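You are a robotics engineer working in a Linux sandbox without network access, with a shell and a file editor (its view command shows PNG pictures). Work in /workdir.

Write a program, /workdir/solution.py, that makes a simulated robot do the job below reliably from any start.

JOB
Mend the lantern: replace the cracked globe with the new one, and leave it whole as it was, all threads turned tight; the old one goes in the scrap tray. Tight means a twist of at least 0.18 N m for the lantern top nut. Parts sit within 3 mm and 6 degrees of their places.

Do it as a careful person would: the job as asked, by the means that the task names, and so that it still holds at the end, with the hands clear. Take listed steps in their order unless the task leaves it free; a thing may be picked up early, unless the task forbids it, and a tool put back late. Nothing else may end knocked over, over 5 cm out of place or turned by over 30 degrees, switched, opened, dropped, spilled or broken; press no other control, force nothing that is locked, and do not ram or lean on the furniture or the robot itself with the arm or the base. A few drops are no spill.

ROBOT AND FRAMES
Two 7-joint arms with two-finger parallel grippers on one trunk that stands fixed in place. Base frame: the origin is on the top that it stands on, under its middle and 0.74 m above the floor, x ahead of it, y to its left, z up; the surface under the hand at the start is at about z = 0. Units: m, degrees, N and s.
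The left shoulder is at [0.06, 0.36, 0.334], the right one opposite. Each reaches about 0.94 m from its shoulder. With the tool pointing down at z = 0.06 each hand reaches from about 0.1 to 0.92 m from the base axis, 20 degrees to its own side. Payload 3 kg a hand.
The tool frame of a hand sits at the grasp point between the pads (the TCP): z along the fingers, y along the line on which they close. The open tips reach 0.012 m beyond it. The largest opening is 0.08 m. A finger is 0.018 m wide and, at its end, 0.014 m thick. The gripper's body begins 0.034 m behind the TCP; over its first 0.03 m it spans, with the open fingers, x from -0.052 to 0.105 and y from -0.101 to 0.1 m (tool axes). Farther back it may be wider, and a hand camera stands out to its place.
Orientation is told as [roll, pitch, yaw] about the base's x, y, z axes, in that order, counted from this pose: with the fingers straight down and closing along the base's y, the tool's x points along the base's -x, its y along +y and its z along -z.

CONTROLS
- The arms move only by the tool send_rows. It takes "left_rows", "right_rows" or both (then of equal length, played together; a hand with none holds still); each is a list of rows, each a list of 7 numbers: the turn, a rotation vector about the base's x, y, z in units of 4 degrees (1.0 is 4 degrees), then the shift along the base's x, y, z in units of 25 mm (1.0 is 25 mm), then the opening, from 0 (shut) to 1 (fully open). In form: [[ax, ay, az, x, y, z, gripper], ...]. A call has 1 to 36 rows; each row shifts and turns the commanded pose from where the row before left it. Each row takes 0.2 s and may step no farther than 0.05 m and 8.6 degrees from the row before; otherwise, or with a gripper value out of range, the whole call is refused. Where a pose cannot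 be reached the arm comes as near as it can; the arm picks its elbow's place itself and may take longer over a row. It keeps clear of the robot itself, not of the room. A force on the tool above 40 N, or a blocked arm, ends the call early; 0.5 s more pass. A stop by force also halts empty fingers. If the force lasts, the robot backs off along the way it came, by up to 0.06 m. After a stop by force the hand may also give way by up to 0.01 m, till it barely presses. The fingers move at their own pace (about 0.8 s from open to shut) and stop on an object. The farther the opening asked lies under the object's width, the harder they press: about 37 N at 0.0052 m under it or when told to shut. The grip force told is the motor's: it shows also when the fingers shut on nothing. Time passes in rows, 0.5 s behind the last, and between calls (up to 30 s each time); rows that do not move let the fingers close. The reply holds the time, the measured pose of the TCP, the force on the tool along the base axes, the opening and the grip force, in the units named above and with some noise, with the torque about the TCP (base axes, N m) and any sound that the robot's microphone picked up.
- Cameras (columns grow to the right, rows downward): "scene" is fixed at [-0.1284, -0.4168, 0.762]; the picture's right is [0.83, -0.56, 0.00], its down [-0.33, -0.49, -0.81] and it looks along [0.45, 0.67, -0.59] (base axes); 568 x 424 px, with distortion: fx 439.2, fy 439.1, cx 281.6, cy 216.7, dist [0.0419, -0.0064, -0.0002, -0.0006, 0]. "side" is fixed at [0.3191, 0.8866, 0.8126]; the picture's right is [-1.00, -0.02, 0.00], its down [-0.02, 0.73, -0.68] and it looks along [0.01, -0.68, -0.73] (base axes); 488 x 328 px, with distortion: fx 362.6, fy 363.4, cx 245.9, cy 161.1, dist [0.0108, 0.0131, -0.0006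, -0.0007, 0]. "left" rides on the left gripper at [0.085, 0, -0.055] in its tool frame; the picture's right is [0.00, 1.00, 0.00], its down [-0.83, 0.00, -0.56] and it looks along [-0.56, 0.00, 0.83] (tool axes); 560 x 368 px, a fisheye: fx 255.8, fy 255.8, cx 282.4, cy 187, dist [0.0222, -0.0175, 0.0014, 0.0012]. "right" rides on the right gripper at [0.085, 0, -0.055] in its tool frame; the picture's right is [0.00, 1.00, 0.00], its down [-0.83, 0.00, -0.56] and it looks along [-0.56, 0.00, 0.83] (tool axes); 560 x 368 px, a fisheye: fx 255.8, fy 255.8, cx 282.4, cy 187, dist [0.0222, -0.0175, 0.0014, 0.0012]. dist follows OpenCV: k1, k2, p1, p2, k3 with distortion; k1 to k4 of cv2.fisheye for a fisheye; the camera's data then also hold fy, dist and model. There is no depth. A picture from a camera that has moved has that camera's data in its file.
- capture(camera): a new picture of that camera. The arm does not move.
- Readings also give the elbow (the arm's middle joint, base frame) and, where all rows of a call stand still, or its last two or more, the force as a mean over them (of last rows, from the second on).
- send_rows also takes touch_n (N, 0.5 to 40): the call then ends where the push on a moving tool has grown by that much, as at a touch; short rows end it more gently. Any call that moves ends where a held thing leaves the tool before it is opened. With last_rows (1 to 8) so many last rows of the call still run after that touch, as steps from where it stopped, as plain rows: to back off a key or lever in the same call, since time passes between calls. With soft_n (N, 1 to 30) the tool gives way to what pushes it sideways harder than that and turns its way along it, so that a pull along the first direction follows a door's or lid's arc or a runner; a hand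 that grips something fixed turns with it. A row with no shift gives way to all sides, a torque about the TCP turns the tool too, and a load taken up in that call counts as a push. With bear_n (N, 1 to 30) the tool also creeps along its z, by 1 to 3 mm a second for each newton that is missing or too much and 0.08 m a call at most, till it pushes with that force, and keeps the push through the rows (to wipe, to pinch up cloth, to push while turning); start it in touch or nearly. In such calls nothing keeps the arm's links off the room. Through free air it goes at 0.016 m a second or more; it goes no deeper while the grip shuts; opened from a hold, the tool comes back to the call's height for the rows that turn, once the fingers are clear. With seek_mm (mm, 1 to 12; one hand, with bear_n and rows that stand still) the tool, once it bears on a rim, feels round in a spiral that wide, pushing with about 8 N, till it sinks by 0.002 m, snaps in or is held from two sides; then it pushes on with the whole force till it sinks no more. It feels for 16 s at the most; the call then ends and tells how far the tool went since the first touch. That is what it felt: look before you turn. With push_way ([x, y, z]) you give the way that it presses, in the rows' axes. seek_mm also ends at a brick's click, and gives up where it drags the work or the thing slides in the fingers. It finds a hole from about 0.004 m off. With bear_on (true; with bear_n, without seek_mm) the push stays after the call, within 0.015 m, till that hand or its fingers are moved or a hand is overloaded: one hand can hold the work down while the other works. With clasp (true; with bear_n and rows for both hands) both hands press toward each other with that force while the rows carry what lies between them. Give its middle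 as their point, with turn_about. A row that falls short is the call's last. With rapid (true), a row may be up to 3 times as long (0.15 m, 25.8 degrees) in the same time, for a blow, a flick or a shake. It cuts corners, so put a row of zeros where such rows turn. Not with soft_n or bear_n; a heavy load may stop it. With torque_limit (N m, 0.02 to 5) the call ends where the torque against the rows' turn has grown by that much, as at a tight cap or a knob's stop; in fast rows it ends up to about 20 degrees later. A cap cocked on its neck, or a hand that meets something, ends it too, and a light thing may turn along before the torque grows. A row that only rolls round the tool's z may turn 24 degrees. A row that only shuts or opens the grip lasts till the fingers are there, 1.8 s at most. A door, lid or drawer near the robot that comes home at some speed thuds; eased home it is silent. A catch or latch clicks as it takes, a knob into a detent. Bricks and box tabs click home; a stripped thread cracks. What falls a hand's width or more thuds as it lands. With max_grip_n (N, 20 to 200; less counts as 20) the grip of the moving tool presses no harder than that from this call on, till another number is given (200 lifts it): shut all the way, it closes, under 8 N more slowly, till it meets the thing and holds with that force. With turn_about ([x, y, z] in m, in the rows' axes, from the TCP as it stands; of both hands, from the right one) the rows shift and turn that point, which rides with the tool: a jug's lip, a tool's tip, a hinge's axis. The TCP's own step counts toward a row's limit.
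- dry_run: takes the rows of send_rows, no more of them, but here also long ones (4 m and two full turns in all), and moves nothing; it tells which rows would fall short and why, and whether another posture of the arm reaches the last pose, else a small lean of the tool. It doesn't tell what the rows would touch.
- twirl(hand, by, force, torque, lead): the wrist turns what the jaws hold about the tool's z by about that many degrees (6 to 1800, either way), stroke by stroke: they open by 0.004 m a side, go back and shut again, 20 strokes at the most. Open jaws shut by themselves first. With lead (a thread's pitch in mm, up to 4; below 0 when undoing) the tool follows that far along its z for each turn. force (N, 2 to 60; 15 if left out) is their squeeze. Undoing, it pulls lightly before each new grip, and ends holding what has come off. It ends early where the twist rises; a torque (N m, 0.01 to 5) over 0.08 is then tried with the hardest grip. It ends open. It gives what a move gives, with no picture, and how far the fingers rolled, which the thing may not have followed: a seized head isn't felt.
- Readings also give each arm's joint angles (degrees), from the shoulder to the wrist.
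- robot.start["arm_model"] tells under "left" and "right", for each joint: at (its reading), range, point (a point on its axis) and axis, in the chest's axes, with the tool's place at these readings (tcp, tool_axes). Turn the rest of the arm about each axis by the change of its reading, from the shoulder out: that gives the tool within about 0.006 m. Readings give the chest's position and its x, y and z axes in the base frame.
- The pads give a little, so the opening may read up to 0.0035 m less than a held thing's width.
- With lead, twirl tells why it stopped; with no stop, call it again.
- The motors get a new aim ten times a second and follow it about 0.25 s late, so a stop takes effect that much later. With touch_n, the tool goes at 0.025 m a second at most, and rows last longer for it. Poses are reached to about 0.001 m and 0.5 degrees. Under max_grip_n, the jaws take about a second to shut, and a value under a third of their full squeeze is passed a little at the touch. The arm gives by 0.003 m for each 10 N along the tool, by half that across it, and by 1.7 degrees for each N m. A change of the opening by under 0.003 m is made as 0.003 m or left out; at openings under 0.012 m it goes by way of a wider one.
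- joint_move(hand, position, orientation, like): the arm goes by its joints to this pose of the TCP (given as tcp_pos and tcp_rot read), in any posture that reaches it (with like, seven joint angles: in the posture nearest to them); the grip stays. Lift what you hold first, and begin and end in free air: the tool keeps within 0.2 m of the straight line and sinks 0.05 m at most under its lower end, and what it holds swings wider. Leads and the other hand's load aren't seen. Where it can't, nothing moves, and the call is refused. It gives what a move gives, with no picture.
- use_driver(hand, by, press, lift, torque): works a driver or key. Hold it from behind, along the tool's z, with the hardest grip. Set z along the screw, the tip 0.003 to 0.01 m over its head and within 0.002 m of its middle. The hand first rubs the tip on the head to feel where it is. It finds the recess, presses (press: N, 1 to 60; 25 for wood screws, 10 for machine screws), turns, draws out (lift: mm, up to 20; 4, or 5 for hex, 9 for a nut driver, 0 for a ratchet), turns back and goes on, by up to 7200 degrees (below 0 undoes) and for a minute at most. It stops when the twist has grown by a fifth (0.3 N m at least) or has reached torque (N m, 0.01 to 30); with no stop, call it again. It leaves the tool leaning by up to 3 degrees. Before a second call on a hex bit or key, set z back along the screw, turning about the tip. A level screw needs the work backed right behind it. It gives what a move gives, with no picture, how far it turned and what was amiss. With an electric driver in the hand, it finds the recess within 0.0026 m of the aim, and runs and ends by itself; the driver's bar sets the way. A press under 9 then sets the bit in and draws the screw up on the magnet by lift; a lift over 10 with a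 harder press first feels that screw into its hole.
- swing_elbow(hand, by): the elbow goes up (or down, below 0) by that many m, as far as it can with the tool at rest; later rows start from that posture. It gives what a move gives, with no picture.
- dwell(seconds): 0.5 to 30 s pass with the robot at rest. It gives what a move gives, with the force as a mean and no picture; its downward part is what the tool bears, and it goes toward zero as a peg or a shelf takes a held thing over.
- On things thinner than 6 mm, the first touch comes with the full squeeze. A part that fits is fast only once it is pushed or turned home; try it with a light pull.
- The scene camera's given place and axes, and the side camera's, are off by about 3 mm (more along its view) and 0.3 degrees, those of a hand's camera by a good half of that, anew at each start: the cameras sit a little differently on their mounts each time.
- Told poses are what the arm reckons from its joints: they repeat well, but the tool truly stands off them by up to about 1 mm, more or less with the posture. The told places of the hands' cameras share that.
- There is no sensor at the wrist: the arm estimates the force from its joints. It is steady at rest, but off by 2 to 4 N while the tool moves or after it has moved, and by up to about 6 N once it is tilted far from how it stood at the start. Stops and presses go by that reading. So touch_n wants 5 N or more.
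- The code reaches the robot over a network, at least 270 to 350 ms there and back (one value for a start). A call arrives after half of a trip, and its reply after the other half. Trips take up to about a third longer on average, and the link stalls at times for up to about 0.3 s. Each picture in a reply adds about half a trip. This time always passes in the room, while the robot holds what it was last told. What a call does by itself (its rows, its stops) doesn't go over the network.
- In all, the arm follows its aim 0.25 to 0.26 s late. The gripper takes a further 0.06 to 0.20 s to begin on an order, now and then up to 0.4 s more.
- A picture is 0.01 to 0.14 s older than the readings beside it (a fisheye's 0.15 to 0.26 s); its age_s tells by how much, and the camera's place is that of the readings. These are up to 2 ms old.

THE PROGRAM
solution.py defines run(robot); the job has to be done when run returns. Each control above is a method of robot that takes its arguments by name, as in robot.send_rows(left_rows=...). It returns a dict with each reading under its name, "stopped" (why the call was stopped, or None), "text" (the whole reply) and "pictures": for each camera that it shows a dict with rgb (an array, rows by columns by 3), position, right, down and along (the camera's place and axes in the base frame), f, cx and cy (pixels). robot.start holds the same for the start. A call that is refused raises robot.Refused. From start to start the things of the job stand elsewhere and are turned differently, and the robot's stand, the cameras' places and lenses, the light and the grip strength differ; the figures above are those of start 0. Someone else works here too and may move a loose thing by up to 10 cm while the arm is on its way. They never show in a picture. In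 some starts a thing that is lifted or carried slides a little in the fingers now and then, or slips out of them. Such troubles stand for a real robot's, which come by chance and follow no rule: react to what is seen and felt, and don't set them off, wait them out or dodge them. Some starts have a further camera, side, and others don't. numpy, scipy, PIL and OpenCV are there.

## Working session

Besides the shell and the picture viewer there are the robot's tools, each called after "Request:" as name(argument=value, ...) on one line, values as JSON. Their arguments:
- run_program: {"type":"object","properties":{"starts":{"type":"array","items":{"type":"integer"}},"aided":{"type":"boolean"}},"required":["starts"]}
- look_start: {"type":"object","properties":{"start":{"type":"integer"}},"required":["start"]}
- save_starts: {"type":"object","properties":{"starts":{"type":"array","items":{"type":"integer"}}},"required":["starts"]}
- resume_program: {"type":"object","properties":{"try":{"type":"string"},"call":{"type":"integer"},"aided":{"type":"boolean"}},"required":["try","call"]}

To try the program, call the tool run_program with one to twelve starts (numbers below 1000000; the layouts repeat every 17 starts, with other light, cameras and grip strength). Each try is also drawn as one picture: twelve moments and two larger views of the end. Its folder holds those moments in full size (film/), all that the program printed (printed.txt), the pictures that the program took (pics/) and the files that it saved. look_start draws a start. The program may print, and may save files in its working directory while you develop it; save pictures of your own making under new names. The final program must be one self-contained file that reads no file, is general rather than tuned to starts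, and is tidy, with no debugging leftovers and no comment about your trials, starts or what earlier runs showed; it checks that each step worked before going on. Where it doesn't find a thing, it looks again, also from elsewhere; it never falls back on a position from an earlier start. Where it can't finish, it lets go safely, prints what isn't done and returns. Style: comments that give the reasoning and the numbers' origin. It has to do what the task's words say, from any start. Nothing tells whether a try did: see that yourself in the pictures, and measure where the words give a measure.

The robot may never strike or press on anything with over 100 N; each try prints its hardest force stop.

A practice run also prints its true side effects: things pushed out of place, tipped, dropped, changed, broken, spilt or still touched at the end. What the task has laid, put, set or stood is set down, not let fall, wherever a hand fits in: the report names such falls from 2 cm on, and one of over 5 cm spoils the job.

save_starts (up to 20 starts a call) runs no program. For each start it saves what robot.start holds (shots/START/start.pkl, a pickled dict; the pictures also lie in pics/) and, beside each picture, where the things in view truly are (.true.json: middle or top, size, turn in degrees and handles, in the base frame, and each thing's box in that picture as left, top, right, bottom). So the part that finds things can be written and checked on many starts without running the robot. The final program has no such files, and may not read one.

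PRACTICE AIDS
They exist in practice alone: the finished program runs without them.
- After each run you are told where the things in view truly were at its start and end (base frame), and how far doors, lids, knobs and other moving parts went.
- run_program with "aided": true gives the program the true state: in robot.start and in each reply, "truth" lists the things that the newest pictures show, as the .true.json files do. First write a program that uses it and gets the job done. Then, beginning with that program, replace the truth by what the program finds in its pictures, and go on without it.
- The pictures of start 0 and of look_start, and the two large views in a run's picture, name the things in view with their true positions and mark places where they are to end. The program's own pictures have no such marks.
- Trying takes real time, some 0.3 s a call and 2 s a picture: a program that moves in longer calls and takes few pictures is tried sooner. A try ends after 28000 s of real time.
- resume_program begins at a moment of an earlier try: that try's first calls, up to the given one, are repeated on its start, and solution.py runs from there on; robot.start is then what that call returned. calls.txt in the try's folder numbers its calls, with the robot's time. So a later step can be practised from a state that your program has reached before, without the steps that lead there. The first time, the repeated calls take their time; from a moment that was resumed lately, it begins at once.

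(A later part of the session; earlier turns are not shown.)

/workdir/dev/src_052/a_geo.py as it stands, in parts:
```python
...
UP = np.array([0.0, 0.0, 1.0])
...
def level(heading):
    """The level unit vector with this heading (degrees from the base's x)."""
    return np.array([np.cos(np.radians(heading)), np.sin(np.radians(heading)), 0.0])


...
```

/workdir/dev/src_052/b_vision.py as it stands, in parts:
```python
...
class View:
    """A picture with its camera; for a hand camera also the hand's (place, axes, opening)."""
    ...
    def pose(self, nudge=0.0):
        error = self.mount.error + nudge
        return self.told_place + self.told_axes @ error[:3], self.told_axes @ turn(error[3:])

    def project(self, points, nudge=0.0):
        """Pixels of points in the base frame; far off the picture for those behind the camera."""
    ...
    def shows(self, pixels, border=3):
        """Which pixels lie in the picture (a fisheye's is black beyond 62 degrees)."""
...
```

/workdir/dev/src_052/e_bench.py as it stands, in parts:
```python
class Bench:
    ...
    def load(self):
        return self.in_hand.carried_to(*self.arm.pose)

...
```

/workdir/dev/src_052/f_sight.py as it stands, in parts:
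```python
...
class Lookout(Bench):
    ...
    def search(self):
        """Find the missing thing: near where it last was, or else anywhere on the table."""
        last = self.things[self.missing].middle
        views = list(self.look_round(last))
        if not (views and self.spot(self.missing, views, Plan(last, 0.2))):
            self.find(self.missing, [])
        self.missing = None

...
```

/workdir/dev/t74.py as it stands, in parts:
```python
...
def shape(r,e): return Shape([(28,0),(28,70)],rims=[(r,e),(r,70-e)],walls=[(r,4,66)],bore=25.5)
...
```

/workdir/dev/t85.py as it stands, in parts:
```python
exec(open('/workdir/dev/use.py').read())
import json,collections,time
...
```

```bash
cd /workdir; cp dev/final_052.py solution.py; ls runs | tail -3; for s in 1080 1078 1083; do echo == $s; grep -n "^NUT\|^STEP\|passed its limit" runs/053_start$s/log.txt | cut -c1-170 | grep -v "STEP \(pick\|put_aside\|seat\|scrap\)"; done
```

```text
053_start1078
053_start1080
053_start1083
== 1080
1:STEP survey left held None stack [] trouble None {}
31:STEP calibrate right held None stack ['old globe', 'ring', 'hood', 'nut'] trouble None {'base': [271.6, 80.2, 0.0], 'old globe': [271.6, 80.2, 77.0], 'ring': [271.6, 8
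69:STEP find_new_globe right held None stack ['old globe', 'ring', 'hood', 'nut'] trouble None {'base': [273.5, 80.8, 0.3], 'old globe': [273.5, 80.8, 77.3], 'ring': [273
72:STEP take_nut_off right held None stack ['old globe', 'ring', 'hood', 'nut'] trouble None {'base': [273.5, 80.8, 0.3], 'old globe': [273.5, 80.8, 77.3], 'ring': [273.5
83:NUT 0.31 true -0.5 yaw nut -138 hood -138 base -138 [0.273, 0.08]
121:NUT 0.49 true 0.5 yaw nut -87 hood -135 base -135 [0.274, 0.081]
148:NUT 1.07 true 0.5 yaw nut 169 hood -134 base -135 [0.275, 0.081]
175:NUT 1.86 true 1.5 yaw nut 61 hood -134 base -134 [0.275, 0.081]
193:NUT 2.46 true 2.5 yaw nut -46 hood -133 base -134 [0.276, 0.081]
211:NUT 3.30 true 2.5 yaw nut -154 hood -132 base -133 [0.277, 0.081]
238:NUT 4.12 true 3.5 yaw nut 100 hood -132 base -133 [0.278, 0.081]
257:NUT 4.57 true 4.5 yaw nut 6 hood -132 base -132 [0.278, 0.082]
284:NUT 4.88 true 5.5 yaw nut -83 hood -131 base -131 [0.279, 0.082]
301:NUT 5.66 true 5.5 yaw nut 170 hood -131 base -131 [0.28, 0.082]
322:NUT 6.16 true 5.5 yaw nut 61 hood -130 base -130 [0.281, 0.082]
686:STEP tighten right held None stack ['new globe', 'ring', 'hood', 'nut'] trouble None {'base': [282.2, 83.0, -0.2], 'tray': [254.5, -146.0, 0.0], 'old globe': [254.1, 
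695:NUT 6.81 true 5.5 yaw nut 61 hood -141 base -130 [0.281, 0.082]
714:NUT 5.41 true 5.5 yaw nut 153 hood -142 base -131 [0.281, 0.083]
733:NUT 4.87 true 4.5 yaw nut -116 hood -142 base -131 [0.281, 0.084]
752:NUT 3.68 true 3.5 yaw nut -27 hood -141 base -131 [0.281, 0.084]
771:NUT 3.19 true 2.5 yaw nut 63 hood -142 base -131 [0.281, 0.085]
790:NUT 2.60 true 2.5 yaw nut 153 hood -143 base -132 [0.281, 0.085]
809:NUT 1.86 true 1.5 yaw nut -117 hood -143 base -132 [0.281, 0.086]
863:NUT 0.97 true 0.5 yaw nut -22 hood -143 base -133 [0.282, 0.087]
918:NUT 0.23 true -0.5 yaw nut 75 hood -144 base -133 [0.282, 0.088]
937:NUT 0.23 true -0.5 yaw nut 48 hood -145 base -134 [0.283, 0.089]
962:NUT 0.19 true -0.5 yaw nut 42 hood -146 base -135 [0.283, 0.088]
963:STEP inspect right held None stack ['new globe', 'ring', 'hood', 'nut'] trouble None {'base': [284.3, 88.5, 0.4], 'tray': [254.5, -146.0, 0.0], 'old globe': [254.1, -
981:STEP None right held None stack ['new globe', 'ring', 'hood', 'nut'] trouble None {'base': [284.6, 88.6, -0.2], 'tray': [254.5, -146.0, 0.0], 'old globe': [254.6, -14
== 1078
1:STEP survey left held None stack [] trouble None {}
31:STEP calibrate right held None stack ['old globe', 'ring', 'hood', 'nut'] trouble None {'base': [301.0, 68.3, -2.6], 'old globe': [301.0, 68.3, 74.4], 'ring': [301.0, 
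69:STEP find_new_globe right held None stack ['old globe', 'ring', 'hood', 'nut'] trouble None {'base': [298.8, 70.4, 0.7], 'old globe': [298.8, 70.4, 77.7], 'ring': [298
76:STEP take_nut_off right held None stack ['old globe', 'ring', 'hood', 'nut'] trouble None {'base': [298.8, 70.4, 0.7], 'old globe': [298.8, 70.4, 77.7], 'ring': [298.8
85:NUT 0.39 true -0.5 yaw nut -43 hood -43 base -43 [0.3, 0.071]
111:NUT 0.39 true 0.5 yaw nut 17 hood -38 base -38 [0.303, 0.073]
129:NUT 0.96 true 0.5 yaw nut -89 hood -38 base -38 [0.303, 0.073]
156:NUT 1.64 true 1.5 yaw nut 163 hood -38 base -38 [0.303, 0.073]
177:NUT 2.46 true 2.5 yaw nut 65 hood -38 base -38 [0.303, 0.073]
204:NUT 3.16 true 2.5 yaw nut -30 hood -38 base -38 [0.303, 0.073]
231:NUT 3.92 true 3.5 yaw nut -125 hood -38 base -38 [0.303, 0.073]
253:NUT 4.62 true 4.5 yaw nut 127 hood -38 base -38 [0.303, 0.073]
280:NUT 5.49 true 5.5 yaw nut 19 hood -38 base -38 [0.303, 0.074]
299:NUT 6.12 true 5.5 yaw nut -78 hood -38 base -38 [0.303, 0.074]
326:NUT 6.62 true 5.5 yaw nut -162 hood -37 base -38 [0.303, 0.074]
528:STEP back_off right held None stack ['new globe', 'ring'] trouble Unfinished('the hood is not where it was') {'base': [301.9, 73.5, 0.1], 'tray': [272.5, -163.8, 0.0]
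532:STEP search right held None stack ['new globe', 'ring'] trouble None {'base': [301.9, 73.5, 0.1], 'tray': [272.5, -163.8, 0.0], 'nut': [482.0, -185.9, 0.4], 'hood': [
641:STEP tighten right held None stack ['new globe', 'ring', 'hood', 'nut'] trouble None {'base': [302.5, 73.4, -0.0], 'tray': [272.5, -163.8, 0.0], 'old globe': [272.6, 
650:NUT 7.01 true 5.5 yaw nut -148 hood -51 base -38 [0.303, 0.074]
669:NUT 6.17 true 5.5 yaw nut -63 hood -51 base -38 [0.303, 0.074]
688:NUT 5.05 true 4.5 yaw nut 27 hood -51 base -38 [0.303, 0.074]
707:NUT 3.76 true 3.5 yaw nut 115 hood -51 base -38 [0.303, 0.074]
726:NUT 2.58 true 2.5 yaw nut -154 hood -51 base -38 [0.303, 0.074]
745:NUT 2.84 true 2.5 yaw nut -64 hood -51 base -38 [0.303, 0.074]
762:NUT 1.57 true 1.5 yaw nut 27 hood -51 base -38 [0.303, 0.074]
816:NUT 0.23 true 0.5 yaw nut 120 hood -51 base -38 [0.303, 0.075]
871:NUT -0.34 true -0.5 yaw nut -139 hood -51 base -38 [0.304, 0.075]
892:NUT -0.21 true -0.5 yaw nut -160 hood -52 base -39 [0.304, 0.075]
910:NUT -0.19 true -0.5 yaw nut -170 hood -54 base -40 [0.304, 0.074]
911:STEP inspect right held None stack ['new globe', 'ring', 'hood', 'nut'] trouble None {'base': [303.5, 73.0, 1.0], 'tray': [272.5, -163.8, 0.0], 'old globe': [272.6, -
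928:STEP None right held None stack ['new globe', 'ring', 'hood', 'nut'] trouble None {'base': [303.3, 72.6, -0.2], 'tray': [272.5, -163.8, 0.0], 'old globe': [272.7, -16
== 1083
1:STEP survey left held None stack [] trouble None {}
32:STEP calibrate right held None stack ['old globe', 'ring', 'hood', 'nut'] trouble None {'base': [194.1, 136.9, 0.5], 'old globe': [194.1, 136.9, 77.5], 'ring': [194.1,
75:STEP find_new_globe right held None stack ['old globe', 'ring', 'hood', 'nut'] trouble None {'base': [194.6, 137.3, 1.0], 'old globe': [194.6, 137.3, 78.0], 'ring': [1
82:STEP take_nut_off right held None stack ['old globe', 'ring', 'hood', 'nut'] trouble None {'base': [194.6, 137.3, 1.0], 'old globe': [194.6, 137.3, 78.0], 'ring': [194
93:NUT 0.40 true -0.5 yaw nut -149 hood -149 base -149 [0.194, 0.135]
126:NUT 0.55 true 0.5 yaw nut -77 hood -147 base -148 [0.194, 0.138]
153:NUT 1.23 true 0.5 yaw nut 177 hood -146 base -147 [0.196, 0.138]
180:NUT 2.00 true 1.5 yaw nut 79 hood -145 base -146 [0.196, 0.139]
206:NUT 1.91 true 2.5 yaw nut -5 hood -144 base -145 [0.197, 0.14]
233:NUT 3.17 true 3.5 yaw nut -111 hood -143 base -144 [0.198, 0.141]
250:NUT 3.82 true 3.5 yaw nut 141 hood -142 base -143 [0.199, 0.141]
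268:NUT 4.60 true 4.5 yaw nut 32 hood -141 base -142 [0.2, 0.142]
285:NUT 5.19 true 5.5 yaw nut -75 hood -140 base -141 [0.201, 0.143]
312:NUT 5.46 true 5.5 yaw nut 177 hood -138 base -140 [0.203, 0.143]
331:NUT 5.62 true 5.5 yaw nut 69 hood -138 base -139 [0.203, 0.144]
744:STEP tighten right held None stack ['new globe', 'ring', 'hood', 'nut'] trouble None {'base': [203.9, 146.5, 0.7], 'tray': [271.3, -158.7, 0.0], 'old globe': [271.1, 
755:NUT 6.89 true 5.5 yaw nut 78 hood -123 base -139 [0.203, 0.144]
774:NUT 5.03 true 5.5 yaw nut 165 hood -126 base -142 [0.201, 0.145]
793:NUT 4.82 true 4.5 yaw nut -104 hood -127 base -143 [0.2, 0.147]
812:NUT 3.77 true 3.5 yaw nut -15 hood -128 base -145 [0.199, 0.148]
831:NUT 3.55 true 2.5 yaw nut 75 hood -129 base -146 [0.198, 0.149]
850:NUT 2.78 true 2.5 yaw nut 165 hood -131 base -148 [0.197, 0.15]
869:NUT 1.47 true 1.5 yaw nut -104 hood -135 base -151 [0.196, 0.152]
923:NUT 0.58 true 0.5 yaw nut -12 hood -137 base -153 [0.196, 0.155]
978:NUT -0.11 true 0.5 yaw nut 89 hood -138 base -154 [0.196, 0.158]
1003:NUT -0.09 true -0.5 yaw nut 43 hood -145 base -160 [0.191, 0.159]
1019:NUT 0.05 true -0.5 yaw nut 35 hood -152 base -167 [0.192, 0.16]
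1020:STEP inspect right held None stack ['new globe', 'ring', 'hood', 'nut'] trouble None {'base': [193.6, 162.1, 0.7], 'tray': [271.3, -158.7, 0.0], 'old globe': [271.1,
1037:STEP None right held None stack ['new globe', 'ring', 'hood', 'nut'] trouble None {'base': [193.2, 161.6, 0.7], 'tray': [271.3, -158.7, 0.0], 'old globe': [270.8, -1
```

```bash
cd /workdir; python3 - <<'EOF'
import cv2,glob,numpy as np,json
fs=sorted(f for f in glob.glob('runs/052_start1080/pics/*right.png'))
sel=[]
for f in fs:
    p=np.array(json.load(open(f[:-4]+'.json'))['position'])
    if 0.29<p[2]<0.31 and np.hypot(p[0]-0.278,p[1]-0.086)<0.11: sel.append(f); print(f[-16:],p.round(3))
ims=[]
for f in sel:
    im=cv2.imread(f)[30:240,190:375]; im=cv2.resize(im,None,fx=1.25,fy=1.25); cv2.putText(im,f.split('/')[-1][:4],(3,18),0,0.6,(0,0,255),2); ims.append(im)
while len(ims)%7: ims.append(ims[0]*0)
cv2.imwrite('dev/b.png',np.vstack([np.hstack(ims[i:i+7]) for i in range(0,len(ims),7)]))
EOF
grep -n capture runs/052_start1080/calls.txt | awk '{print $1}' | cut -d: -f2 | tr '\n' ' '
```

```text
cs/043_right.png [0.186 0.088 0.3  ]
cs/055_right.png [ 0.264 -0.004  0.296]
cs/060_right.png [0.356 0.072 0.296]
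cs/065_right.png [0.309 0.157 0.295]
cs/080_right.png [0.199 0.118 0.302]
cs/143_right.png [0.198 0.118 0.302]
cs/172_right.png [0.198 0.119 0.302]
cs/190_right.png [0.2   0.12  0.302]
cs/217_right.png [0.2   0.12  0.303]
cs/238_right.png [0.202 0.12  0.303]
cs/264_right.png [0.202 0.122 0.303]
cs/282_right.png [0.203 0.12  0.302]
cs/300_right.png [0.204 0.12  0.302]
cs/325_right.png [0.205 0.121 0.303]
cs/351_right.png [0.204 0.122 0.302]
cs/380_right.png [0.206 0.121 0.293]
cs/548_right.png [0.367 0.067 0.299]
cs/578_right.png [0.364 0.068 0.298]
cs/583_right.png [0.363 0.068 0.293]
cs/607_right.png [0.366 0.068 0.291]
cs/626_right.png [0.32  0.162 0.304]
cs/643_right.png [0.32  0.161 0.303]
cs/659_right.png [0.319 0.162 0.303]
cs/676_right.png [0.319 0.162 0.303]
cs/693_right.png [0.319 0.163 0.303]
cs/709_right.png [0.319 0.164 0.303]
cs/767_right.png [0.319 0.164 0.304]
cs/819_right.png [0.32  0.165 0.303]
cs/872_right.png [0.32  0.166 0.303]
cs/890_right.png [0.321 0.168 0.303]
cs/903_right.png [0.321 0.168 0.303]
6 13 17 21 25 31 37 42 48 52 56 61 69 122 146 162 186 205 229 245 262 285 309 314 315 326 331 337 341 354 359 365 369 380 385 393 397 408 413 418 422 426 430 436 440 448 453 461 465 473 479 486 490 498 504 510 514 527 532 538 542 555 559 563 568 574 590 606 622 638 654 711 762 814 831 844 853 859 
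```

View /workdir/dev/b.png

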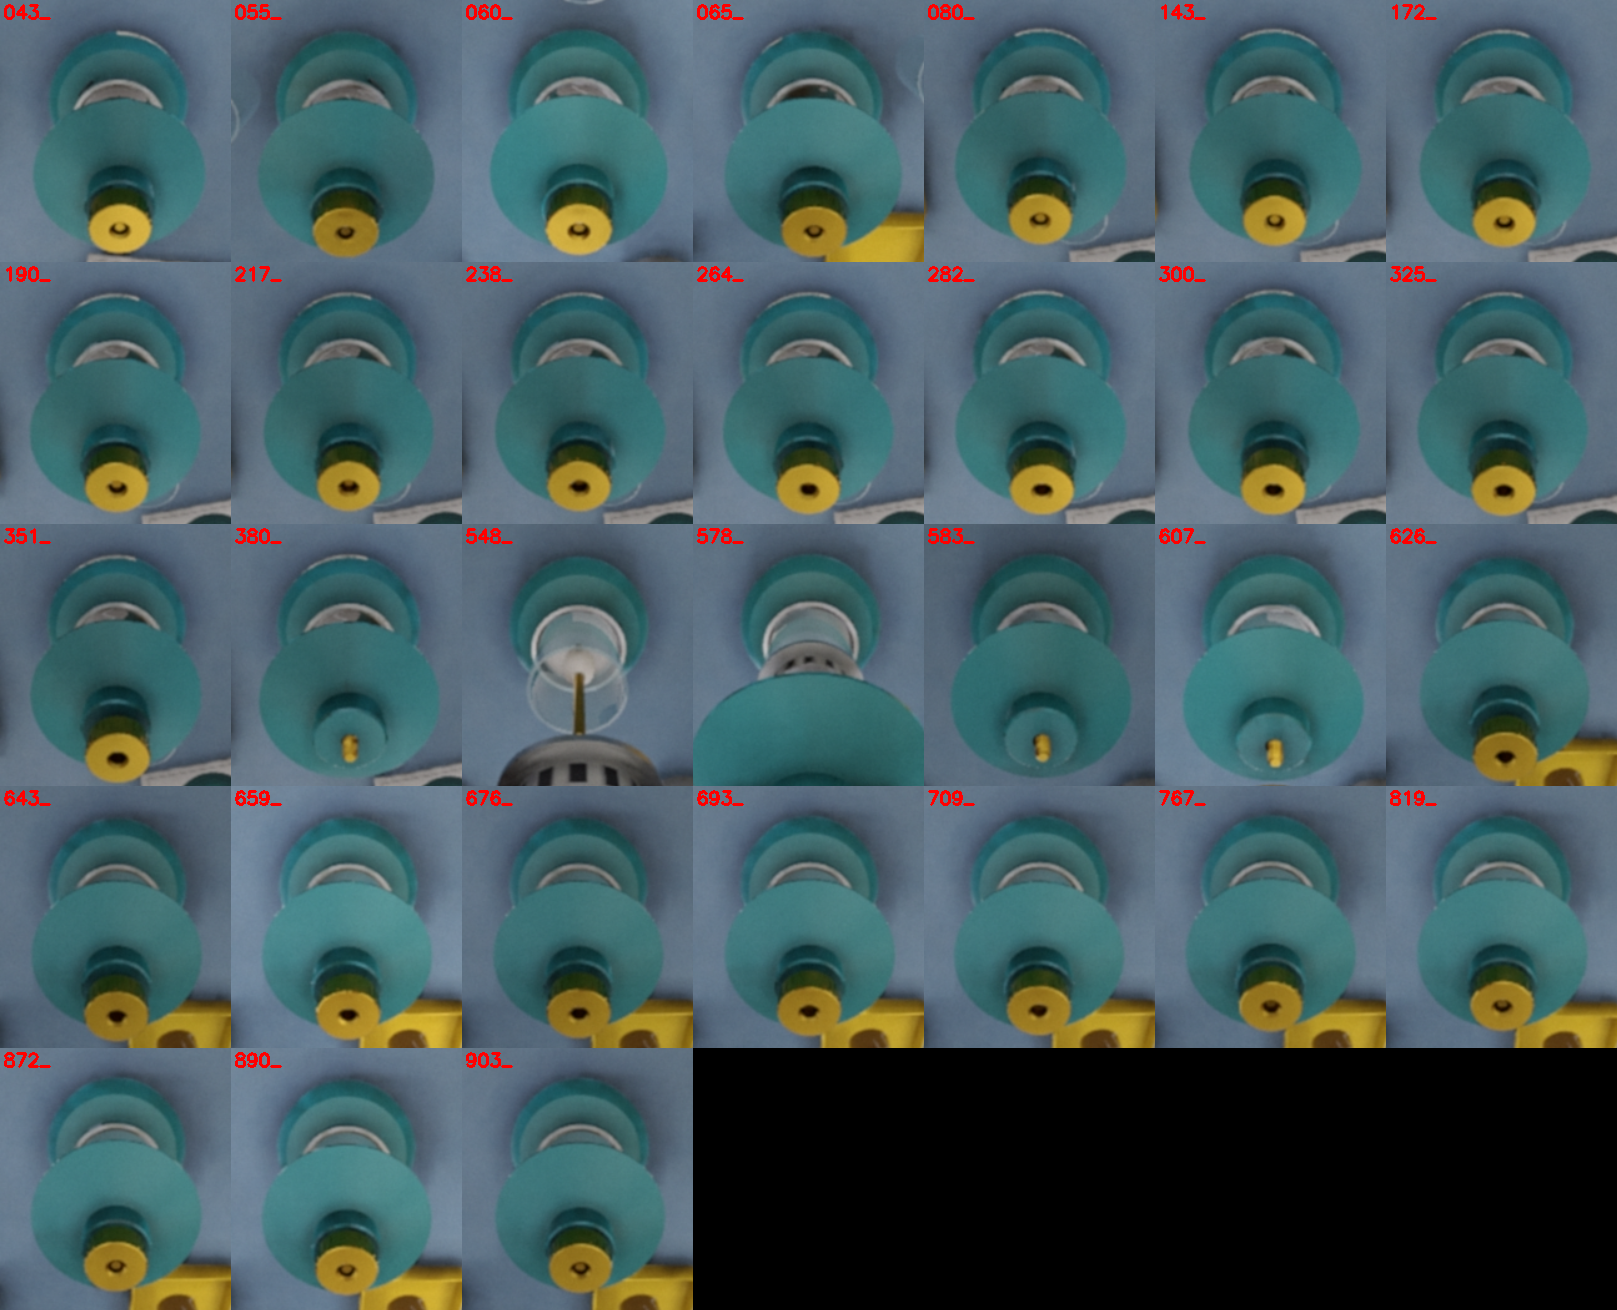

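```bash
cd /workdir; grep -n "^BASE" -A4 src/a_geo.py src/b_vision.py | head; sed -n '/^class View/,/^def /p' src/b_vision.py | head -70; cat runs/052_start1080/pics/380_right.json | head -50 | tr -d '\n ' ; ls runs/052_start1080/film
```

```text
src/a_geo.py:149:BASE = Shape([(60.5, 0), (60.5, 34.4), (50.5, 47.5), (13, 56), (13, 73), (34.3, 73), (34.3, 83), (3, 83), (3, 197)],
src/a_geo.py-150-             rims=[(60.6, 34.4), (50.5, 47.6), (34.4, 83.2), (31.1, 83)], walls=[(3, 150, 195)])
src/a_geo.py-151-TRAY = Shape([(100, 0), (100, 30)], clear=True)   # the circle round it; it hides nothing
src/a_geo.py-152-ROD_TOP = BASE.height
src/a_geo.py-153-TRAY_FLOOR = 4 * MM
class View:
    """A picture with its camera; for a hand camera also the hand's (place, axes, opening)."""

    def __init__(self, picture, mount=None, hand=None):
        self.rgb = np.asarray(picture["rgb"], np.float32)
        self.told_place = np.array(picture["position"], float)
        told = np.column_stack([picture[k] for k in ("right", "down", "along")])
        self.told_axes = Rotation.from_matrix(told).as_matrix()
        self.focal = np.array([picture["f"], picture.get("fy", picture["f"])], float)
        self.centre = np.array([picture["cx"], picture["cy"]], float)
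        self.dist = np.r_[np.array(picture.get("dist", ()), float), np.zeros(5)]
        self.fisheye = picture.get("model") == "fisheye"
        self.mount, self.hand = mount or Mount(), hand
        self.colours = self.slopes = None
        self.tolerance = 0.8   # how many pixels an edge may lie off and still count as in place

    def pose(self, nudge=0.0):
        error = self.mount.error + nudge
        return self.told_place + self.told_axes @ error[:3], self.told_axes @ turn(error[3:])

    def project(self, points, nudge=0.0):
        """Pixels of points in the base frame; far off the picture for those behind the camera."""
        place, axes = self.pose(nudge)
        x, y, z = np.moveaxis((points - place) @ axes, -1, 0)
        k = self.dist
        if self.fisheye:
            r = np.maximum(np.hypot(x, y), 1e-9)
            angle = np.minimum(np.arctan2(r, z), 1.5)
            a = angle * angle
            scale = angle * (1 + a * (k[0] + a * (k[1] + a * (k[2] + a * k[3])))) / r
            u, v = x * scale, y * scale
        else:
            z = np.maximum(z, 0.5 * np.hypot(x, y) + 1e-6)
            x, y = x / z, y / z
            a = x * x + y * y
            scale = 1 + a * (k[0] + a * (k[1] + a * k[4]))
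            u = x * scale + 2 * k[2] * x * y + k[3] * (a + 2 * x * x)
            v = y * scale + k[2] * (a + 2 * y * y) + 2 * k[3] * x * y
        return np.stack([u, v], -1) * self.focal + self.centre

    def shows(self, pixels, border=3):
        """Which pixels lie in the picture (a fisheye's is black beyond 62 degrees)."""
        rows, columns = self.rgb.shape[:2]
        u, v = pixels[..., 0], pixels[..., 1]
        inside = (u > border) & (u < columns - 1 - border) & (v > border) & (v < rows - 1 - border)
        if self.fisheye:
            inside &= np.linalg.norm(pixels - self.centre, axis=-1) < 0.5 * columns - 8 - border
        return inside

    def behind_hand(self, points):
        """Which points the hand itself hides or holds between its pads."""
        if self.hand is None:
            return np.zeros(points.shape[:-1], bool)
        tcp, axes, opening = self.hand
        eye = (self.pose()[0] - tcp) @ axes
        way = (points - tcp) @ axes - eye
        way = np.where(np.abs(way) < 1e-9, 1e-9, way)
        half = opening / 2
        boxes = [((-24 * MM, -0.11, -0.1), (24 * MM, 0.11, -32 * MM))]
        for side in (-1, 1):   # pad and shank of each finger, 1.5 mm too large all round
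            boxes.append(((-10.5 * MM, side * (half - 1.5 * MM), -7 * MM),
                          (10.5 * MM, side * (half + 17 * MM), 13.5 * MM)))
            boxes.append(((-12 * MM, side * (half + 6 * MM), -34 * MM),
                          (12 * MM, side * (half + 30 * MM), -2 * MM)))
        hidden = np.zeros(points.shape[:-1], bool)
        for corners in boxes:
            a, b = ((np.array(corner) - eye) / way for corner in corners)
            enter, leave = np.minimum(a, b).max(-1), np.maximum(a, b).min(-1)
            hidden |= (enter < leave) & (enter < 1) & (leave > 0)
        return hidden
{"position":[0.2061,0.1212,0.2926],"right":[0.4497,0.8932,0.0019],"down":[0.7405,-0.374,0.5584],"along":[0.4994,-0.2497,-0.8296],"f":255.8,"cx":282.4,"cy":187.0,"fy":255.8,"dist":[0.0222,-0.0175,0.0014,0.0012],"model":"fisheye","age_s":0.204}00_0s.png
01_37s.png
02_93s.png
03_131s.png
04_186s.png
05_281s.png
06_438s.png
07_603s.png
08_751s.png
09_882s.png
10_1086s.png
11_1256s.png
```

```bash
cd /workdir; cat > dev/t86.py <<'EOF'
exec(open('/workdir/dev/use.py').read())
import json
fs=sorted(glob.glob('/workdir/runs/052_start1080/pics/*right.png'))
strips=[]; foot=np.array([0.273,0.08,0])
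for f in fs:
    p=json.load(open(f[:-4]+'.json')); p['rgb']=cv2.imread(f)[:,:,::-1]; v=View(p); n=int(f.split('/')[-1][:3])
    foot=np.array([np.interp(n,[80,351,626,903],[0.273,0.281,0.281,0.282]),np.interp(n,[80,351,626,903],[0.08,0.083,0.083,0.092]),0])
    H=np.arange(-180,180,0.5); d=np.array([level(h) for h in H])
    pts=foot+0.0605*d[None]+np.linspace(0.034,0,14)[:,None,None]*UP
    eye=v.pose()[0]; face=((eye-pts)*d[None]).sum(-1)/np.linalg.norm(eye-pts,axis=-1)>0.12
    px=v.project(pts); ok=face&v.shows(px)
    if ok.mean()<0.15: continue
    im=cv2.remap(np.ascontiguousarray(p['rgb'][:,:,::-1]),px[...,0].astype(np.float32),px[...,1].astype(np.float32),cv2.INTER_LINEAR)*ok[...,None].astype(np.uint8)
    im=cv2.copyMakeBorder(im,1,1,50,0,0); cv2.putText(im,str(n),(2,13),0,0.45,(0,255,255),1); strips.append(im)
top=np.zeros((18,770,3),np.uint8)
for h in range(-180,180,30): cv2.putText(top,'|%d'%h,(48+2*(h+180),13),0,0.4,(255,255,255),1)
cv2.imwrite('/workdir/dev/b.png',cv2.resize(np.vstack([top]+strips),None,fx=1.6,fy=1.6))
EOF
python3 dev/t86.py
```

```text
(no output)
```

View /workdir/dev/b.png

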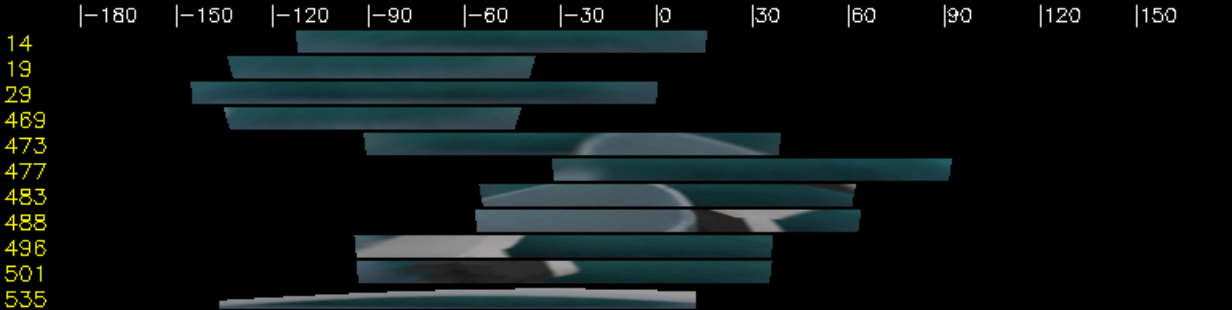

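```bash
cd /workdir; python3 - <<'EOF'
import cv2,glob,numpy as np
ims=[]
for f in sorted(glob.glob('runs/052_start1080/film/*.png')):
    im=cv2.imread(f); h,w=im.shape[:2]; c=im[int(h*0.42):int(h*0.85),int(w*0.42):int(w*0.68)]
    c=cv2.resize(c,(360,int(360*c.shape[0]/c.shape[1])),interpolation=cv2.INTER_CUBIC); cv2.putText(c,f.split('/')[-1][:-4],(3,20),0,0.7,(0,0,255),2); ims.append(c)
print(h,w)
cv2.imwrite('dev/b.png',np.vstack([np.hstack(ims[i:i+4]) for i in range(0,12,4)]))
EOF
grep capture runs/052_start1080/calls.txt | awk '{printf "%s:%d ", $1, $2}'
```

```text
400 640
6:4 13:12 17:15 21:19 25:24 31:32 37:39 42:44 48:49 52:53 56:57 61:62 69:78 122:142 146:189 162:219 186:266 205:300 229:348 245:378 262:409 285:455 309:500 314:507 315:508 326:518 331:527 337:534 341:540 354:555 359:564 365:571 369:578 380:591 385:600 393:609 397:618 408:633 413:644 418:651 422:655 426:660 430:664 436:670 440:676 448:684 453:693 461:700 465:706 473:715 479:738 486:746 490:752 498:762 504:778 510:786 514:791 527:805 532:817 538:824 542:829 555:845 559:851 563:856 568:862 574:867 590:896 606:926 622:956 638:985 654:1015 711:1082 762:1141 814:1201 831:1222 844:1237 853:1249 859:1255 
```

View /workdir/dev/b.png

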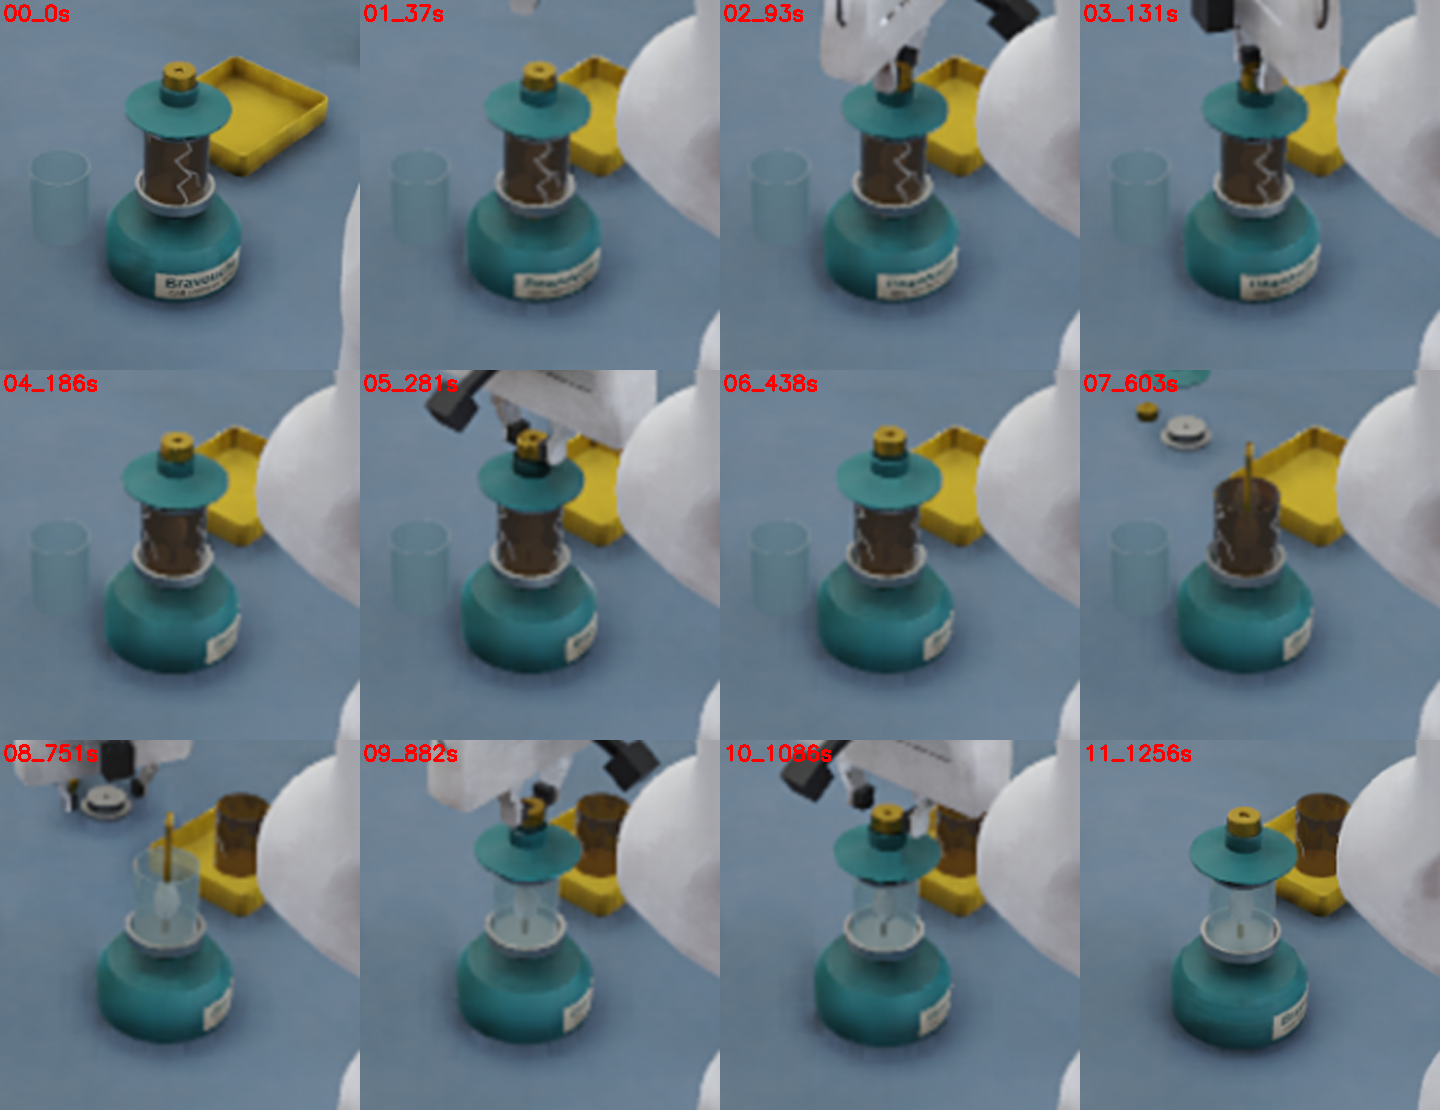

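```bash
cd /workdir; cat > dev/t87.py <<'EOF'
import glob,re,numpy as np
np.set_printoptions(precision=2,suppress=True,linewidth=250)
for f in sorted(glob.glob('/workdir/runs/0[3-5]*/log.txt')):
    L=open(f).read().split('\n')
    try: i0=next(i for i,l in enumerate(L) if l.startswith('STEP take_nut_off'))
    except StopIteration: continue
    N=[i for i in range(i0,len(L)) if L[i].startswith('NUT')][:3]
    if len(N)<3 or 'yaw' not in L[N[2]]: continue
    hand=L[i0].split()[2][0]
    def rd(l):
        m=re.search(r'send_rows (\w) (\d+) .*?\[([^\]]*)\] \[([^\]]*)\] F \[([^\]]*)\] Mz (\S+) w (\S+) (\S+)',l)
        return m and (m[1],int(m[2]),float(m[4].split(',')[2]),float(m[5].split(',')[2]),float(m[6]),float(m[8]))
    idle=[r[4] for r in map(rd,L[:N[0]]) if r and r[0]==hand and r[5]<5]
    R=[r for r in map(rd,L[N[0]:N[1]]) if r]
    tw=[-(b[4]-np.median(idle[-50:])) for a,b in zip(R,R[1:]) if 5<(b[2]-a[2])%360<9]
    Y=[list(map(int,re.search(r'yaw nut (\S+) hood \S+ base (\S+)',L[i]).groups())) for i in N]
    w=lambda x:(x+180)%360-180
    if len(tw)>=10: print(f.split('/')[3],'calls %2d'%len(R),'nut %3d'%w(Y[1][0]-Y[1][1]-Y[0][0]+Y[0][1]),'base %3d %3d'%(w(Y[1][1]-Y[0][1]),w(Y[2][1]-Y[1][1])),'last4 %.2f'%np.mean(tw[-4:]),np.array(tw))
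EOF
python3 dev/t87.py
```

```text
030_start61 calls 21 nut  74 base   1   0 last4 -0.11 [ 0.24  0.23  0.15  0.21 -0.04 -0.01 -0.11 -0.04 -0.08 -0.08 -0.11 -0.15]
030_start69 calls 33 nut  53 base   8   1 last4 -0.01 [ 0.07  0.04  0.26  0.3   0.33  0.28  0.27  0.16  0.07 -0.01 -0.04 -0.07]
030_start71 calls 21 nut  71 base   3   1 last4 0.01 [ 0.07  0.3   0.12  0.2   0.21  0.06  0.01 -0.04  0.05 -0.01 -0.14  0.13]
030_start72 calls 27 nut  41 base   7   0 last4 0.11 [0.41 0.39 0.41 0.09 0.22 0.15 0.27 0.45 0.18 0.15 0.03 0.08]
030_start73 calls 20 nut  85 base   1   0 last4 0.01 [ 0.3   0.29  0.22 -0.    0.07  0.02 -0.03 -0.04  0.05  0.02 -0.   -0.04]
030_start74 calls 28 nut  66 base   3   1 last4 0.08 [-0.11  0.06  0.29  0.29  0.23  0.2   0.03 -0.09  0.13  0.15  0.01  0.01]
030_start75 calls 21 nut  58 base   2   1 last4 0.07 [0.31 0.12 0.04 0.32 0.2  0.21 0.1  0.13 0.21 0.03 0.02 0.01]
030_start77 calls 27 nut  41 base   9   1 last4 0.17 [0.4  0.19 0.33 0.22 0.32 0.49 0.47 0.47 0.22 0.17 0.15 0.12]
030_start79 calls 21 nut  56 base   9   1 last4 0.10 [0.06 0.09 0.16 0.27 0.41 0.22 0.15 0.12 0.09 0.04 0.16 0.11]
030_start81 calls 22 nut  73 base   0   1 last4 0.09 [0.1  0.57 0.39 0.3  0.28 0.07 0.13 0.23 0.1  0.14 0.08 0.03]
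030_start82 calls 21 nut  67 base   1   0 last4 0.08 [0.1  0.3  0.35 0.33 0.24 0.26 0.23 0.1  0.12 0.12 0.04 0.04]
030_start97 calls 45 nut  20 base  13   0 last4 0.32 [-0.    0.15  0.27  0.42  0.3   0.12  0.1   0.46  0.35  0.48  0.27  0.17]
031_start72 calls 21 nut  78 base   5   0 last4 -0.08 [ 0.4   0.32  0.28  0.21  0.07  0.07  0.07  0.1  -0.15 -0.01 -0.12 -0.03]
031_start83 calls 51 nut   5 base   1   0 last4 0.08 [ 0.26  0.18  0.03 -0.05  0.06  0.32  0.24  0.2   0.11 -0.12  0.23  0.1 ]
031_start84 calls 21 nut  81 base   5   0 last4 -0.00 [ 0.4   0.32  0.18  0.05 -0.03 -0.03 -0.02 -0.01  0.01  0.03  0.03 -0.07]
031_start85 calls 21 nut  66 base   0   0 last4 0.03 [ 0.09  0.1   0.35  0.23  0.1   0.09  0.12  0.    0.04  0.06 -0.03  0.07]
031_start86 calls 21 nut  59 base   3   0 last4 0.02 [ 0.24  0.18  0.07  0.36  0.38  0.24  0.12 -0.03  0.04 -0.01 -0.01  0.08]
031_start87 calls 21 nut  71 base   3   1 last4 -0.04 [ 0.1   0.37  0.29  0.11  0.19  0.04 -0.04  0.11 -0.17 -0.05  0.03  0.04]
031_start88 calls 21 nut  71 base   4   1 last4 0.03 [ 0.12  0.27  0.36  0.31  0.16  0.07  0.07  0.02  0.09 -0.04 -0.01  0.08]
031_start89 calls 21 nut  79 base   5   0 last4 -0.07 [ 0.27  0.19  0.06 -0.05 -0.11 -0.17 -0.11 -0.07  0.02 -0.07 -0.16 -0.09]
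031_start93 calls 20 nut  66 base   4   1 last4 0.11 [ 0.02  0.17  0.33  0.54  0.28  0.3  -0.02  0.1   0.02  0.16  0.08  0.18]
031_start94 calls 21 nut  85 base   0   0 last4 0.00 [ 0.36  0.29 -0.   -0.02 -0.11  0.07  0.01 -0.05  0.06 -0.04 -0.04  0.02]
031_start95 calls 26 nut  50 base   4   0 last4 0.07 [0.29 0.23 0.01 0.14 0.36 0.41 0.17 0.06 0.08 0.17 0.   0.  ]
031_start96 calls 20 nut  56 base   9   1 last4 0.10 [ 0.13  0.08  0.1   0.36  0.42  0.19  0.19 -0.02  0.14  0.13  0.05  0.1 ]
032_start204 calls 21 nut  59 base   8   2 last4 -0.06 [ 0.01  0.02  0.33  0.43  0.43  0.15  0.1  -0.04  0.06 -0.06 -0.09 -0.14]
032_start205 calls 21 nut  60 base   1   0 last4 0.02 [ 0.1   0.18  0.17  0.39  0.23  0.14  0.15 -0.01  0.12 -0.04  0.06 -0.05]
032_start206 calls 21 nut  74 base   0   0 last4 0.00 [-0.07  0.48  0.32  0.18  0.22 -0.02  0.06 -0.05  0.02 -0.06  0.09 -0.04]
032_start207 calls 21 nut  74 base   1   0 last4 0.04 [0.22 0.32 0.33 0.24 0.12 0.13 0.1  0.09 0.03 0.04 0.07 0.01]
032_start208 calls 20 nut  79 base   5   2 last4 0.09 [ 0.31  0.33  0.14  0.15  0.18  0.16 -0.03  0.06  0.1   0.12  0.03  0.11]
032_start209 calls 21 nut  74 base   1   1 last4 0.03 [ 0.46  0.22  0.18  0.03 -0.02 -0.   -0.05  0.03  0.1   0.01 -0.02  0.03]
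032_start210 calls 21 nut  62 base   6   0 last4 0.00 [ 0.07  0.1   0.35  0.33  0.26  0.16  0.05 -0.01 -0.07  0.02  0.04  0.01]
032_start211 calls 45 nut  20 base   3   1 last4 0.31 [-0.05 -0.1   0.03  0.33  0.34  0.22  0.08 -0.08  0.34  0.46  0.31  0.15]
032_start212 calls 20 nut  60 base  10   2 last4 0.19 [0.06 0.18 0.23 0.4  0.29 0.24 0.24 0.3  0.19 0.24 0.2  0.12]
032_start94 calls 39 nut  44 base   1   0 last4 0.05 [ 0.08  0.14  0.02 -0.07  0.14  0.23  0.47  0.27  0.16  0.17 -0.09 -0.04]
032_start95 calls 21 nut  72 base  12   1 last4 0.09 [ 0.16  0.43  0.32  0.26 -0.    0.01  0.06  0.16  0.16  0.12 -0.01  0.07]
032_start96 calls 27 nut  60 base   5   1 last4 0.06 [ 0.04 -0.12  0.13  0.3   0.34  0.2   0.11  0.13  0.04  0.05  0.12  0.04]
034_start214 calls 39 nut  53 base   2   0 last4 -0.01 [ 0.24  0.09 -0.02 -0.16  0.37  0.35  0.22  0.07 -0.05 -0.01  0.03 -0.  ]
034_start215 calls 21 nut  54 base  10   0 last4 0.11 [0.23 0.07 0.11 0.4  0.35 0.25 0.22 0.17 0.08 0.17 0.08 0.09]
034_start216 calls 21 nut  70 base   1   0 last4 0.08 [ 0.04  0.46  0.43  0.34  0.12  0.11  0.14  0.08  0.08 -0.01 -0.01  0.25]
034_start218 calls 21 nut  67 base   1   0 last4 0.01 [ 0.11  0.14  0.42  0.32  0.18  0.06  0.01 -0.1  -0.   -0.09  0.12 -0.  ]
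034_start219 calls 28 nut  77 base   5   0 last4 0.06 [ 0.29  0.41  0.45  0.28  0.22  0.15  0.14  0.12  0.05  0.08  0.12 -0.02]
034_start220 calls 21 nut  84 base   1   0 last4 0.11 [0.43 0.43 0.27 0.17 0.11 0.05 0.01 0.1  0.11 0.17 0.06 0.09]
034_start221 calls 21 nut  62 base   4   0 last4 -0.00 [ 0.06  0.1   0.27  0.34  0.23  0.14  0.11  0.07  0.03 -0.06 -0.01  0.03]
034_start224 calls 27 nut  74 base   1   0 last4 0.10 [-0.    0.23  0.22  0.32  0.2   0.09  0.15  0.09  0.06  0.11  0.03  0.18]
036_start220 calls 21 nut  74 base   1   0 last4 -0.03 [ 0.3   0.29  0.37  0.3   0.2   0.04 -0.04 -0.07  0.06 -0.03 -0.07 -0.07]
036_start223 calls 33 nut  68 base   1   0 last4 0.07 [0.01 0.42 0.27 0.38 0.19 0.28 0.1  0.08 0.07 0.08 0.05 0.09]
036_start225 calls 27 nut  47 base   1   0 last4 0.07 [ 0.43  0.23  0.19  0.17  0.11  0.32  0.21  0.2   0.14  0.07  0.08 -0.03]
036_start226 calls 21 nut  84 base   0   0 last4 0.07 [ 0.25  0.17  0.05 -0.01 -0.   -0.06 -0.07 -0.09  0.13  0.01  0.07  0.06]
036_start227 calls 27 nut  65 base   3   0 last4 0.06 [ 0.11  0.11  0.33  0.32  0.3   0.14  0.06  0.1   0.06  0.2   0.07 -0.09]
036_start228 calls 21 nut  56 base   4   0 last4 0.05 [ 0.24  0.37  0.19  0.37  0.36  0.38  0.28  0.14 -0.04  0.05  0.08  0.09]
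036_start229 calls 20 nut  66 base   4   0 last4 0.12 [ 0.1   0.31  0.52  0.52  0.35  0.25  0.02 -0.04  0.03  0.12  0.18  0.14]
036_start230 calls 26 nut  49 base   1   0 last4 -0.04 [ 0.17  0.16  0.09  0.03  0.3   0.33  0.24  0.14 -0.   -0.05  0.02 -0.12]
036_start231 calls 21 nut  80 base   4   1 last4 0.05 [ 0.2   0.28  0.1   0.02 -0.05  0.09 -0.1  -0.12  0.04  0.1   0.07 -0.02]
036_start232 calls 27 nut  60 base   4   1 last4 0.03 [-0.07 -0.14  0.23  0.48  0.47  0.41  0.27  0.21  0.06  0.04 -0.    0.02]
036_start233 calls 26 nut  66 base   5   0 last4 0.09 [-0.04  0.46  0.4   0.34  0.23  0.11  0.1   0.1   0.09  0.09  0.1   0.08]
036_start96 calls 27 nut  61 base   4   1 last4 0.01 [ 0.03 -0.01  0.18  0.48  0.25  0.25  0.12  0.03  0.03  0.02 -0.06  0.06]
037_start223 calls 21 nut  72 base   2  -1 last4 -0.10 [ 0.19  0.3   0.33  0.35 -0.09 -0.04  0.12  0.13 -0.13 -0.03 -0.04 -0.19]
037_start234 calls 82 nut   6 base   1   0 last4 0.19 [ 0.28  0.1  -0.01 -0.18  0.34  0.36  0.08 -0.01  0.11  0.01  0.39  0.23]
037_start235 calls 51 nut  21 base  11   2 last4 0.21 [-0.18 -0.01  0.34  0.41  0.32  0.22  0.07 -0.04  0.16  0.26  0.23  0.19]
037_start236 calls 21 nut  83 base   0   0 last4 -0.00 [ 0.29  0.39  0.14 -0.05 -0.03 -0.06 -0.21 -0.15 -0.06  0.12  0.04 -0.12]
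037_start237 calls 21 nut  79 base   6   1 last4 0.05 [0.36 0.38 0.24 0.2  0.06 0.01 0.08 0.09 0.09 0.05 0.02 0.05]
037_start240 calls 21 nut  72 base   2   1 last4 -0.00 [-0.01  0.23  0.27  0.19  0.11  0.13 -0.02 -0.01 -0.01 -0.01  0.02 -0.02]
037_start241 calls 21 nut  67 base   7   0 last4 0.02 [-0.01  0.24  0.39  0.09  0.17  0.06 -0.17 -0.11 -0.02  0.12  0.04 -0.06]
037_start242 calls 21 nut  83 base   1  -1 last4 0.03 [ 0.4   0.3   0.2   0.07 -0.    0.1   0.08  0.03  0.05 -0.02 -0.01  0.11]
037_start243 calls 21 nut  84 base   3   1 last4 0.01 [ 0.43  0.36  0.25  0.06 -0.04 -0.05 -0.07  0.01 -0.   -0.    0.01  0.03]
037_start244 calls 21 nut  67 base   1   0 last4 -0.03 [ 0.05  0.11  0.31  0.14  0.21  0.03 -0.   -0.04 -0.   -0.08 -0.02 -0.01]
044_start1031 calls 21 nut  58 base   7   0 last4 -0.06 [ 0.09 -0.01  0.13  0.25  0.36  0.1  -0.01 -0.02  0.03 -0.04 -0.13 -0.11]
044_start1032 calls 21 nut  68 base   4   2 last4 -0.07 [-0.12  0.2   0.32  0.37  0.25  0.09  0.06  0.21 -0.09  0.06 -0.17 -0.07]
045_start1015 calls 21 nut  72 base   0   1 last4 -0.03 [-0.1   0.23  0.25 -0.    0.07 -0.05  0.03  0.07  0.01 -0.07 -0.   -0.04]
045_start1017 calls 21 nut  68 base   1   0 last4 0.06 [-0.07  0.06  0.36  0.36  0.3   0.22 -0.01  0.01  0.07  0.07  0.06  0.03]
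045_start1031 calls 27 nut  65 base   0   0 last4 0.05 [-0.09 -0.22  0.18  0.17  0.21  0.28  0.04  0.12  0.08 -0.03  0.08  0.07]
045_start1032 calls 21 nut  65 base   7   1 last4 -0.03 [-0.1   0.18  0.39  0.41  0.26  0.19 -0.04  0.03 -0.02 -0.08 -0.04  0.02]
046_start1017 calls 20 nut  67 base   1   0 last4 0.02 [-0.03  0.11  0.24  0.1  -0.03 -0.1  -0.24 -0.28 -0.03 -0.    0.06  0.05]
046_start1031 calls 21 nut  61 base   4   0 last4 -0.03 [ 0.12 -0.07  0.18  0.34  0.21  0.08  0.06 -0.   -0.    0.05 -0.14 -0.02]
046_start213 calls 45 nut   9 base   7   8 last4 0.21 [ 0.29  0.26  0.04 -0.06 -0.26  0.35  0.34  0.08  0.29  0.2  -0.01  0.36]
046_start217 calls 21 nut  83 base   2   0 last4 -0.02 [ 0.18  0.21  0.15  0.04  0.04  0.03 -0.07 -0.06 -0.01 -0.08  0.01 -0.01]
046_start222 calls 21 nut  55 base   8   0 last4 0.12 [0.27 0.21 0.14 0.23 0.3  0.2  0.14 0.04 0.1  0.09 0.14 0.14]
046_start241 calls 27 nut  66 base   8   0 last4 -0.05 [-0.05  0.23  0.29  0.36  0.15  0.05  0.02  0.05 -0.07 -0.07 -0.05 -0.04]
049_start1036 calls 21 nut  80 base   5   2 last4 0.07 [ 0.39  0.47  0.35  0.24  0.05 -0.01 -0.02  0.12  0.04  0.12  0.01  0.1 ]
049_start1038 calls 21 nut  60 base   1   0 last4 -0.04 [ 0.21 -0.04  0.25  0.36  0.32  0.23  0.03  0.04  0.08 -0.1  -0.06 -0.07]
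049_start1049 calls 26 nut  65 base   6   1 last4 0.07 [-0.15  0.09  0.43  0.45  0.38  0.27  0.15  0.04  0.01  0.03  0.1   0.13]
049_start1054 calls 20 nut  57 base  10   0 last4 0.19 [0.28 0.19 0.25 0.46 0.31 0.27 0.13 0.11 0.2  0.15 0.22 0.21]
049_start1056 calls 33 nut  35 base   4   0 last4 0.23 [-0.06  0.25  0.19  0.08  0.29  0.21  0.28  0.45  0.38  0.37  0.1   0.07]
049_start1058 calls 21 nut  78 base   6   1 last4 0.04 [ 0.28  0.31  0.21  0.19  0.04  0.02 -0.    0.05  0.07  0.01  0.06  0.02]
053_start1078 calls 20 nut  55 base   5   0 last4 0.06 [0.24 0.17 0.2  0.37 0.45 0.47 0.39 0.29 0.18 0.03 0.01 0.03]
053_start1080 calls 32 nut  48 base   3   0 last4 0.09 [ 0.15 -0.05  0.21 -0.06  0.2   0.35  0.21  0.15  0.    0.15  0.04  0.15]
053_start1083 calls 27 nut  71 base   1   1 last4 0.06 [-0.16  0.33  0.38  0.25  0.23  0.18  0.14  0.02  0.09  0.09  0.04  0.01]
```

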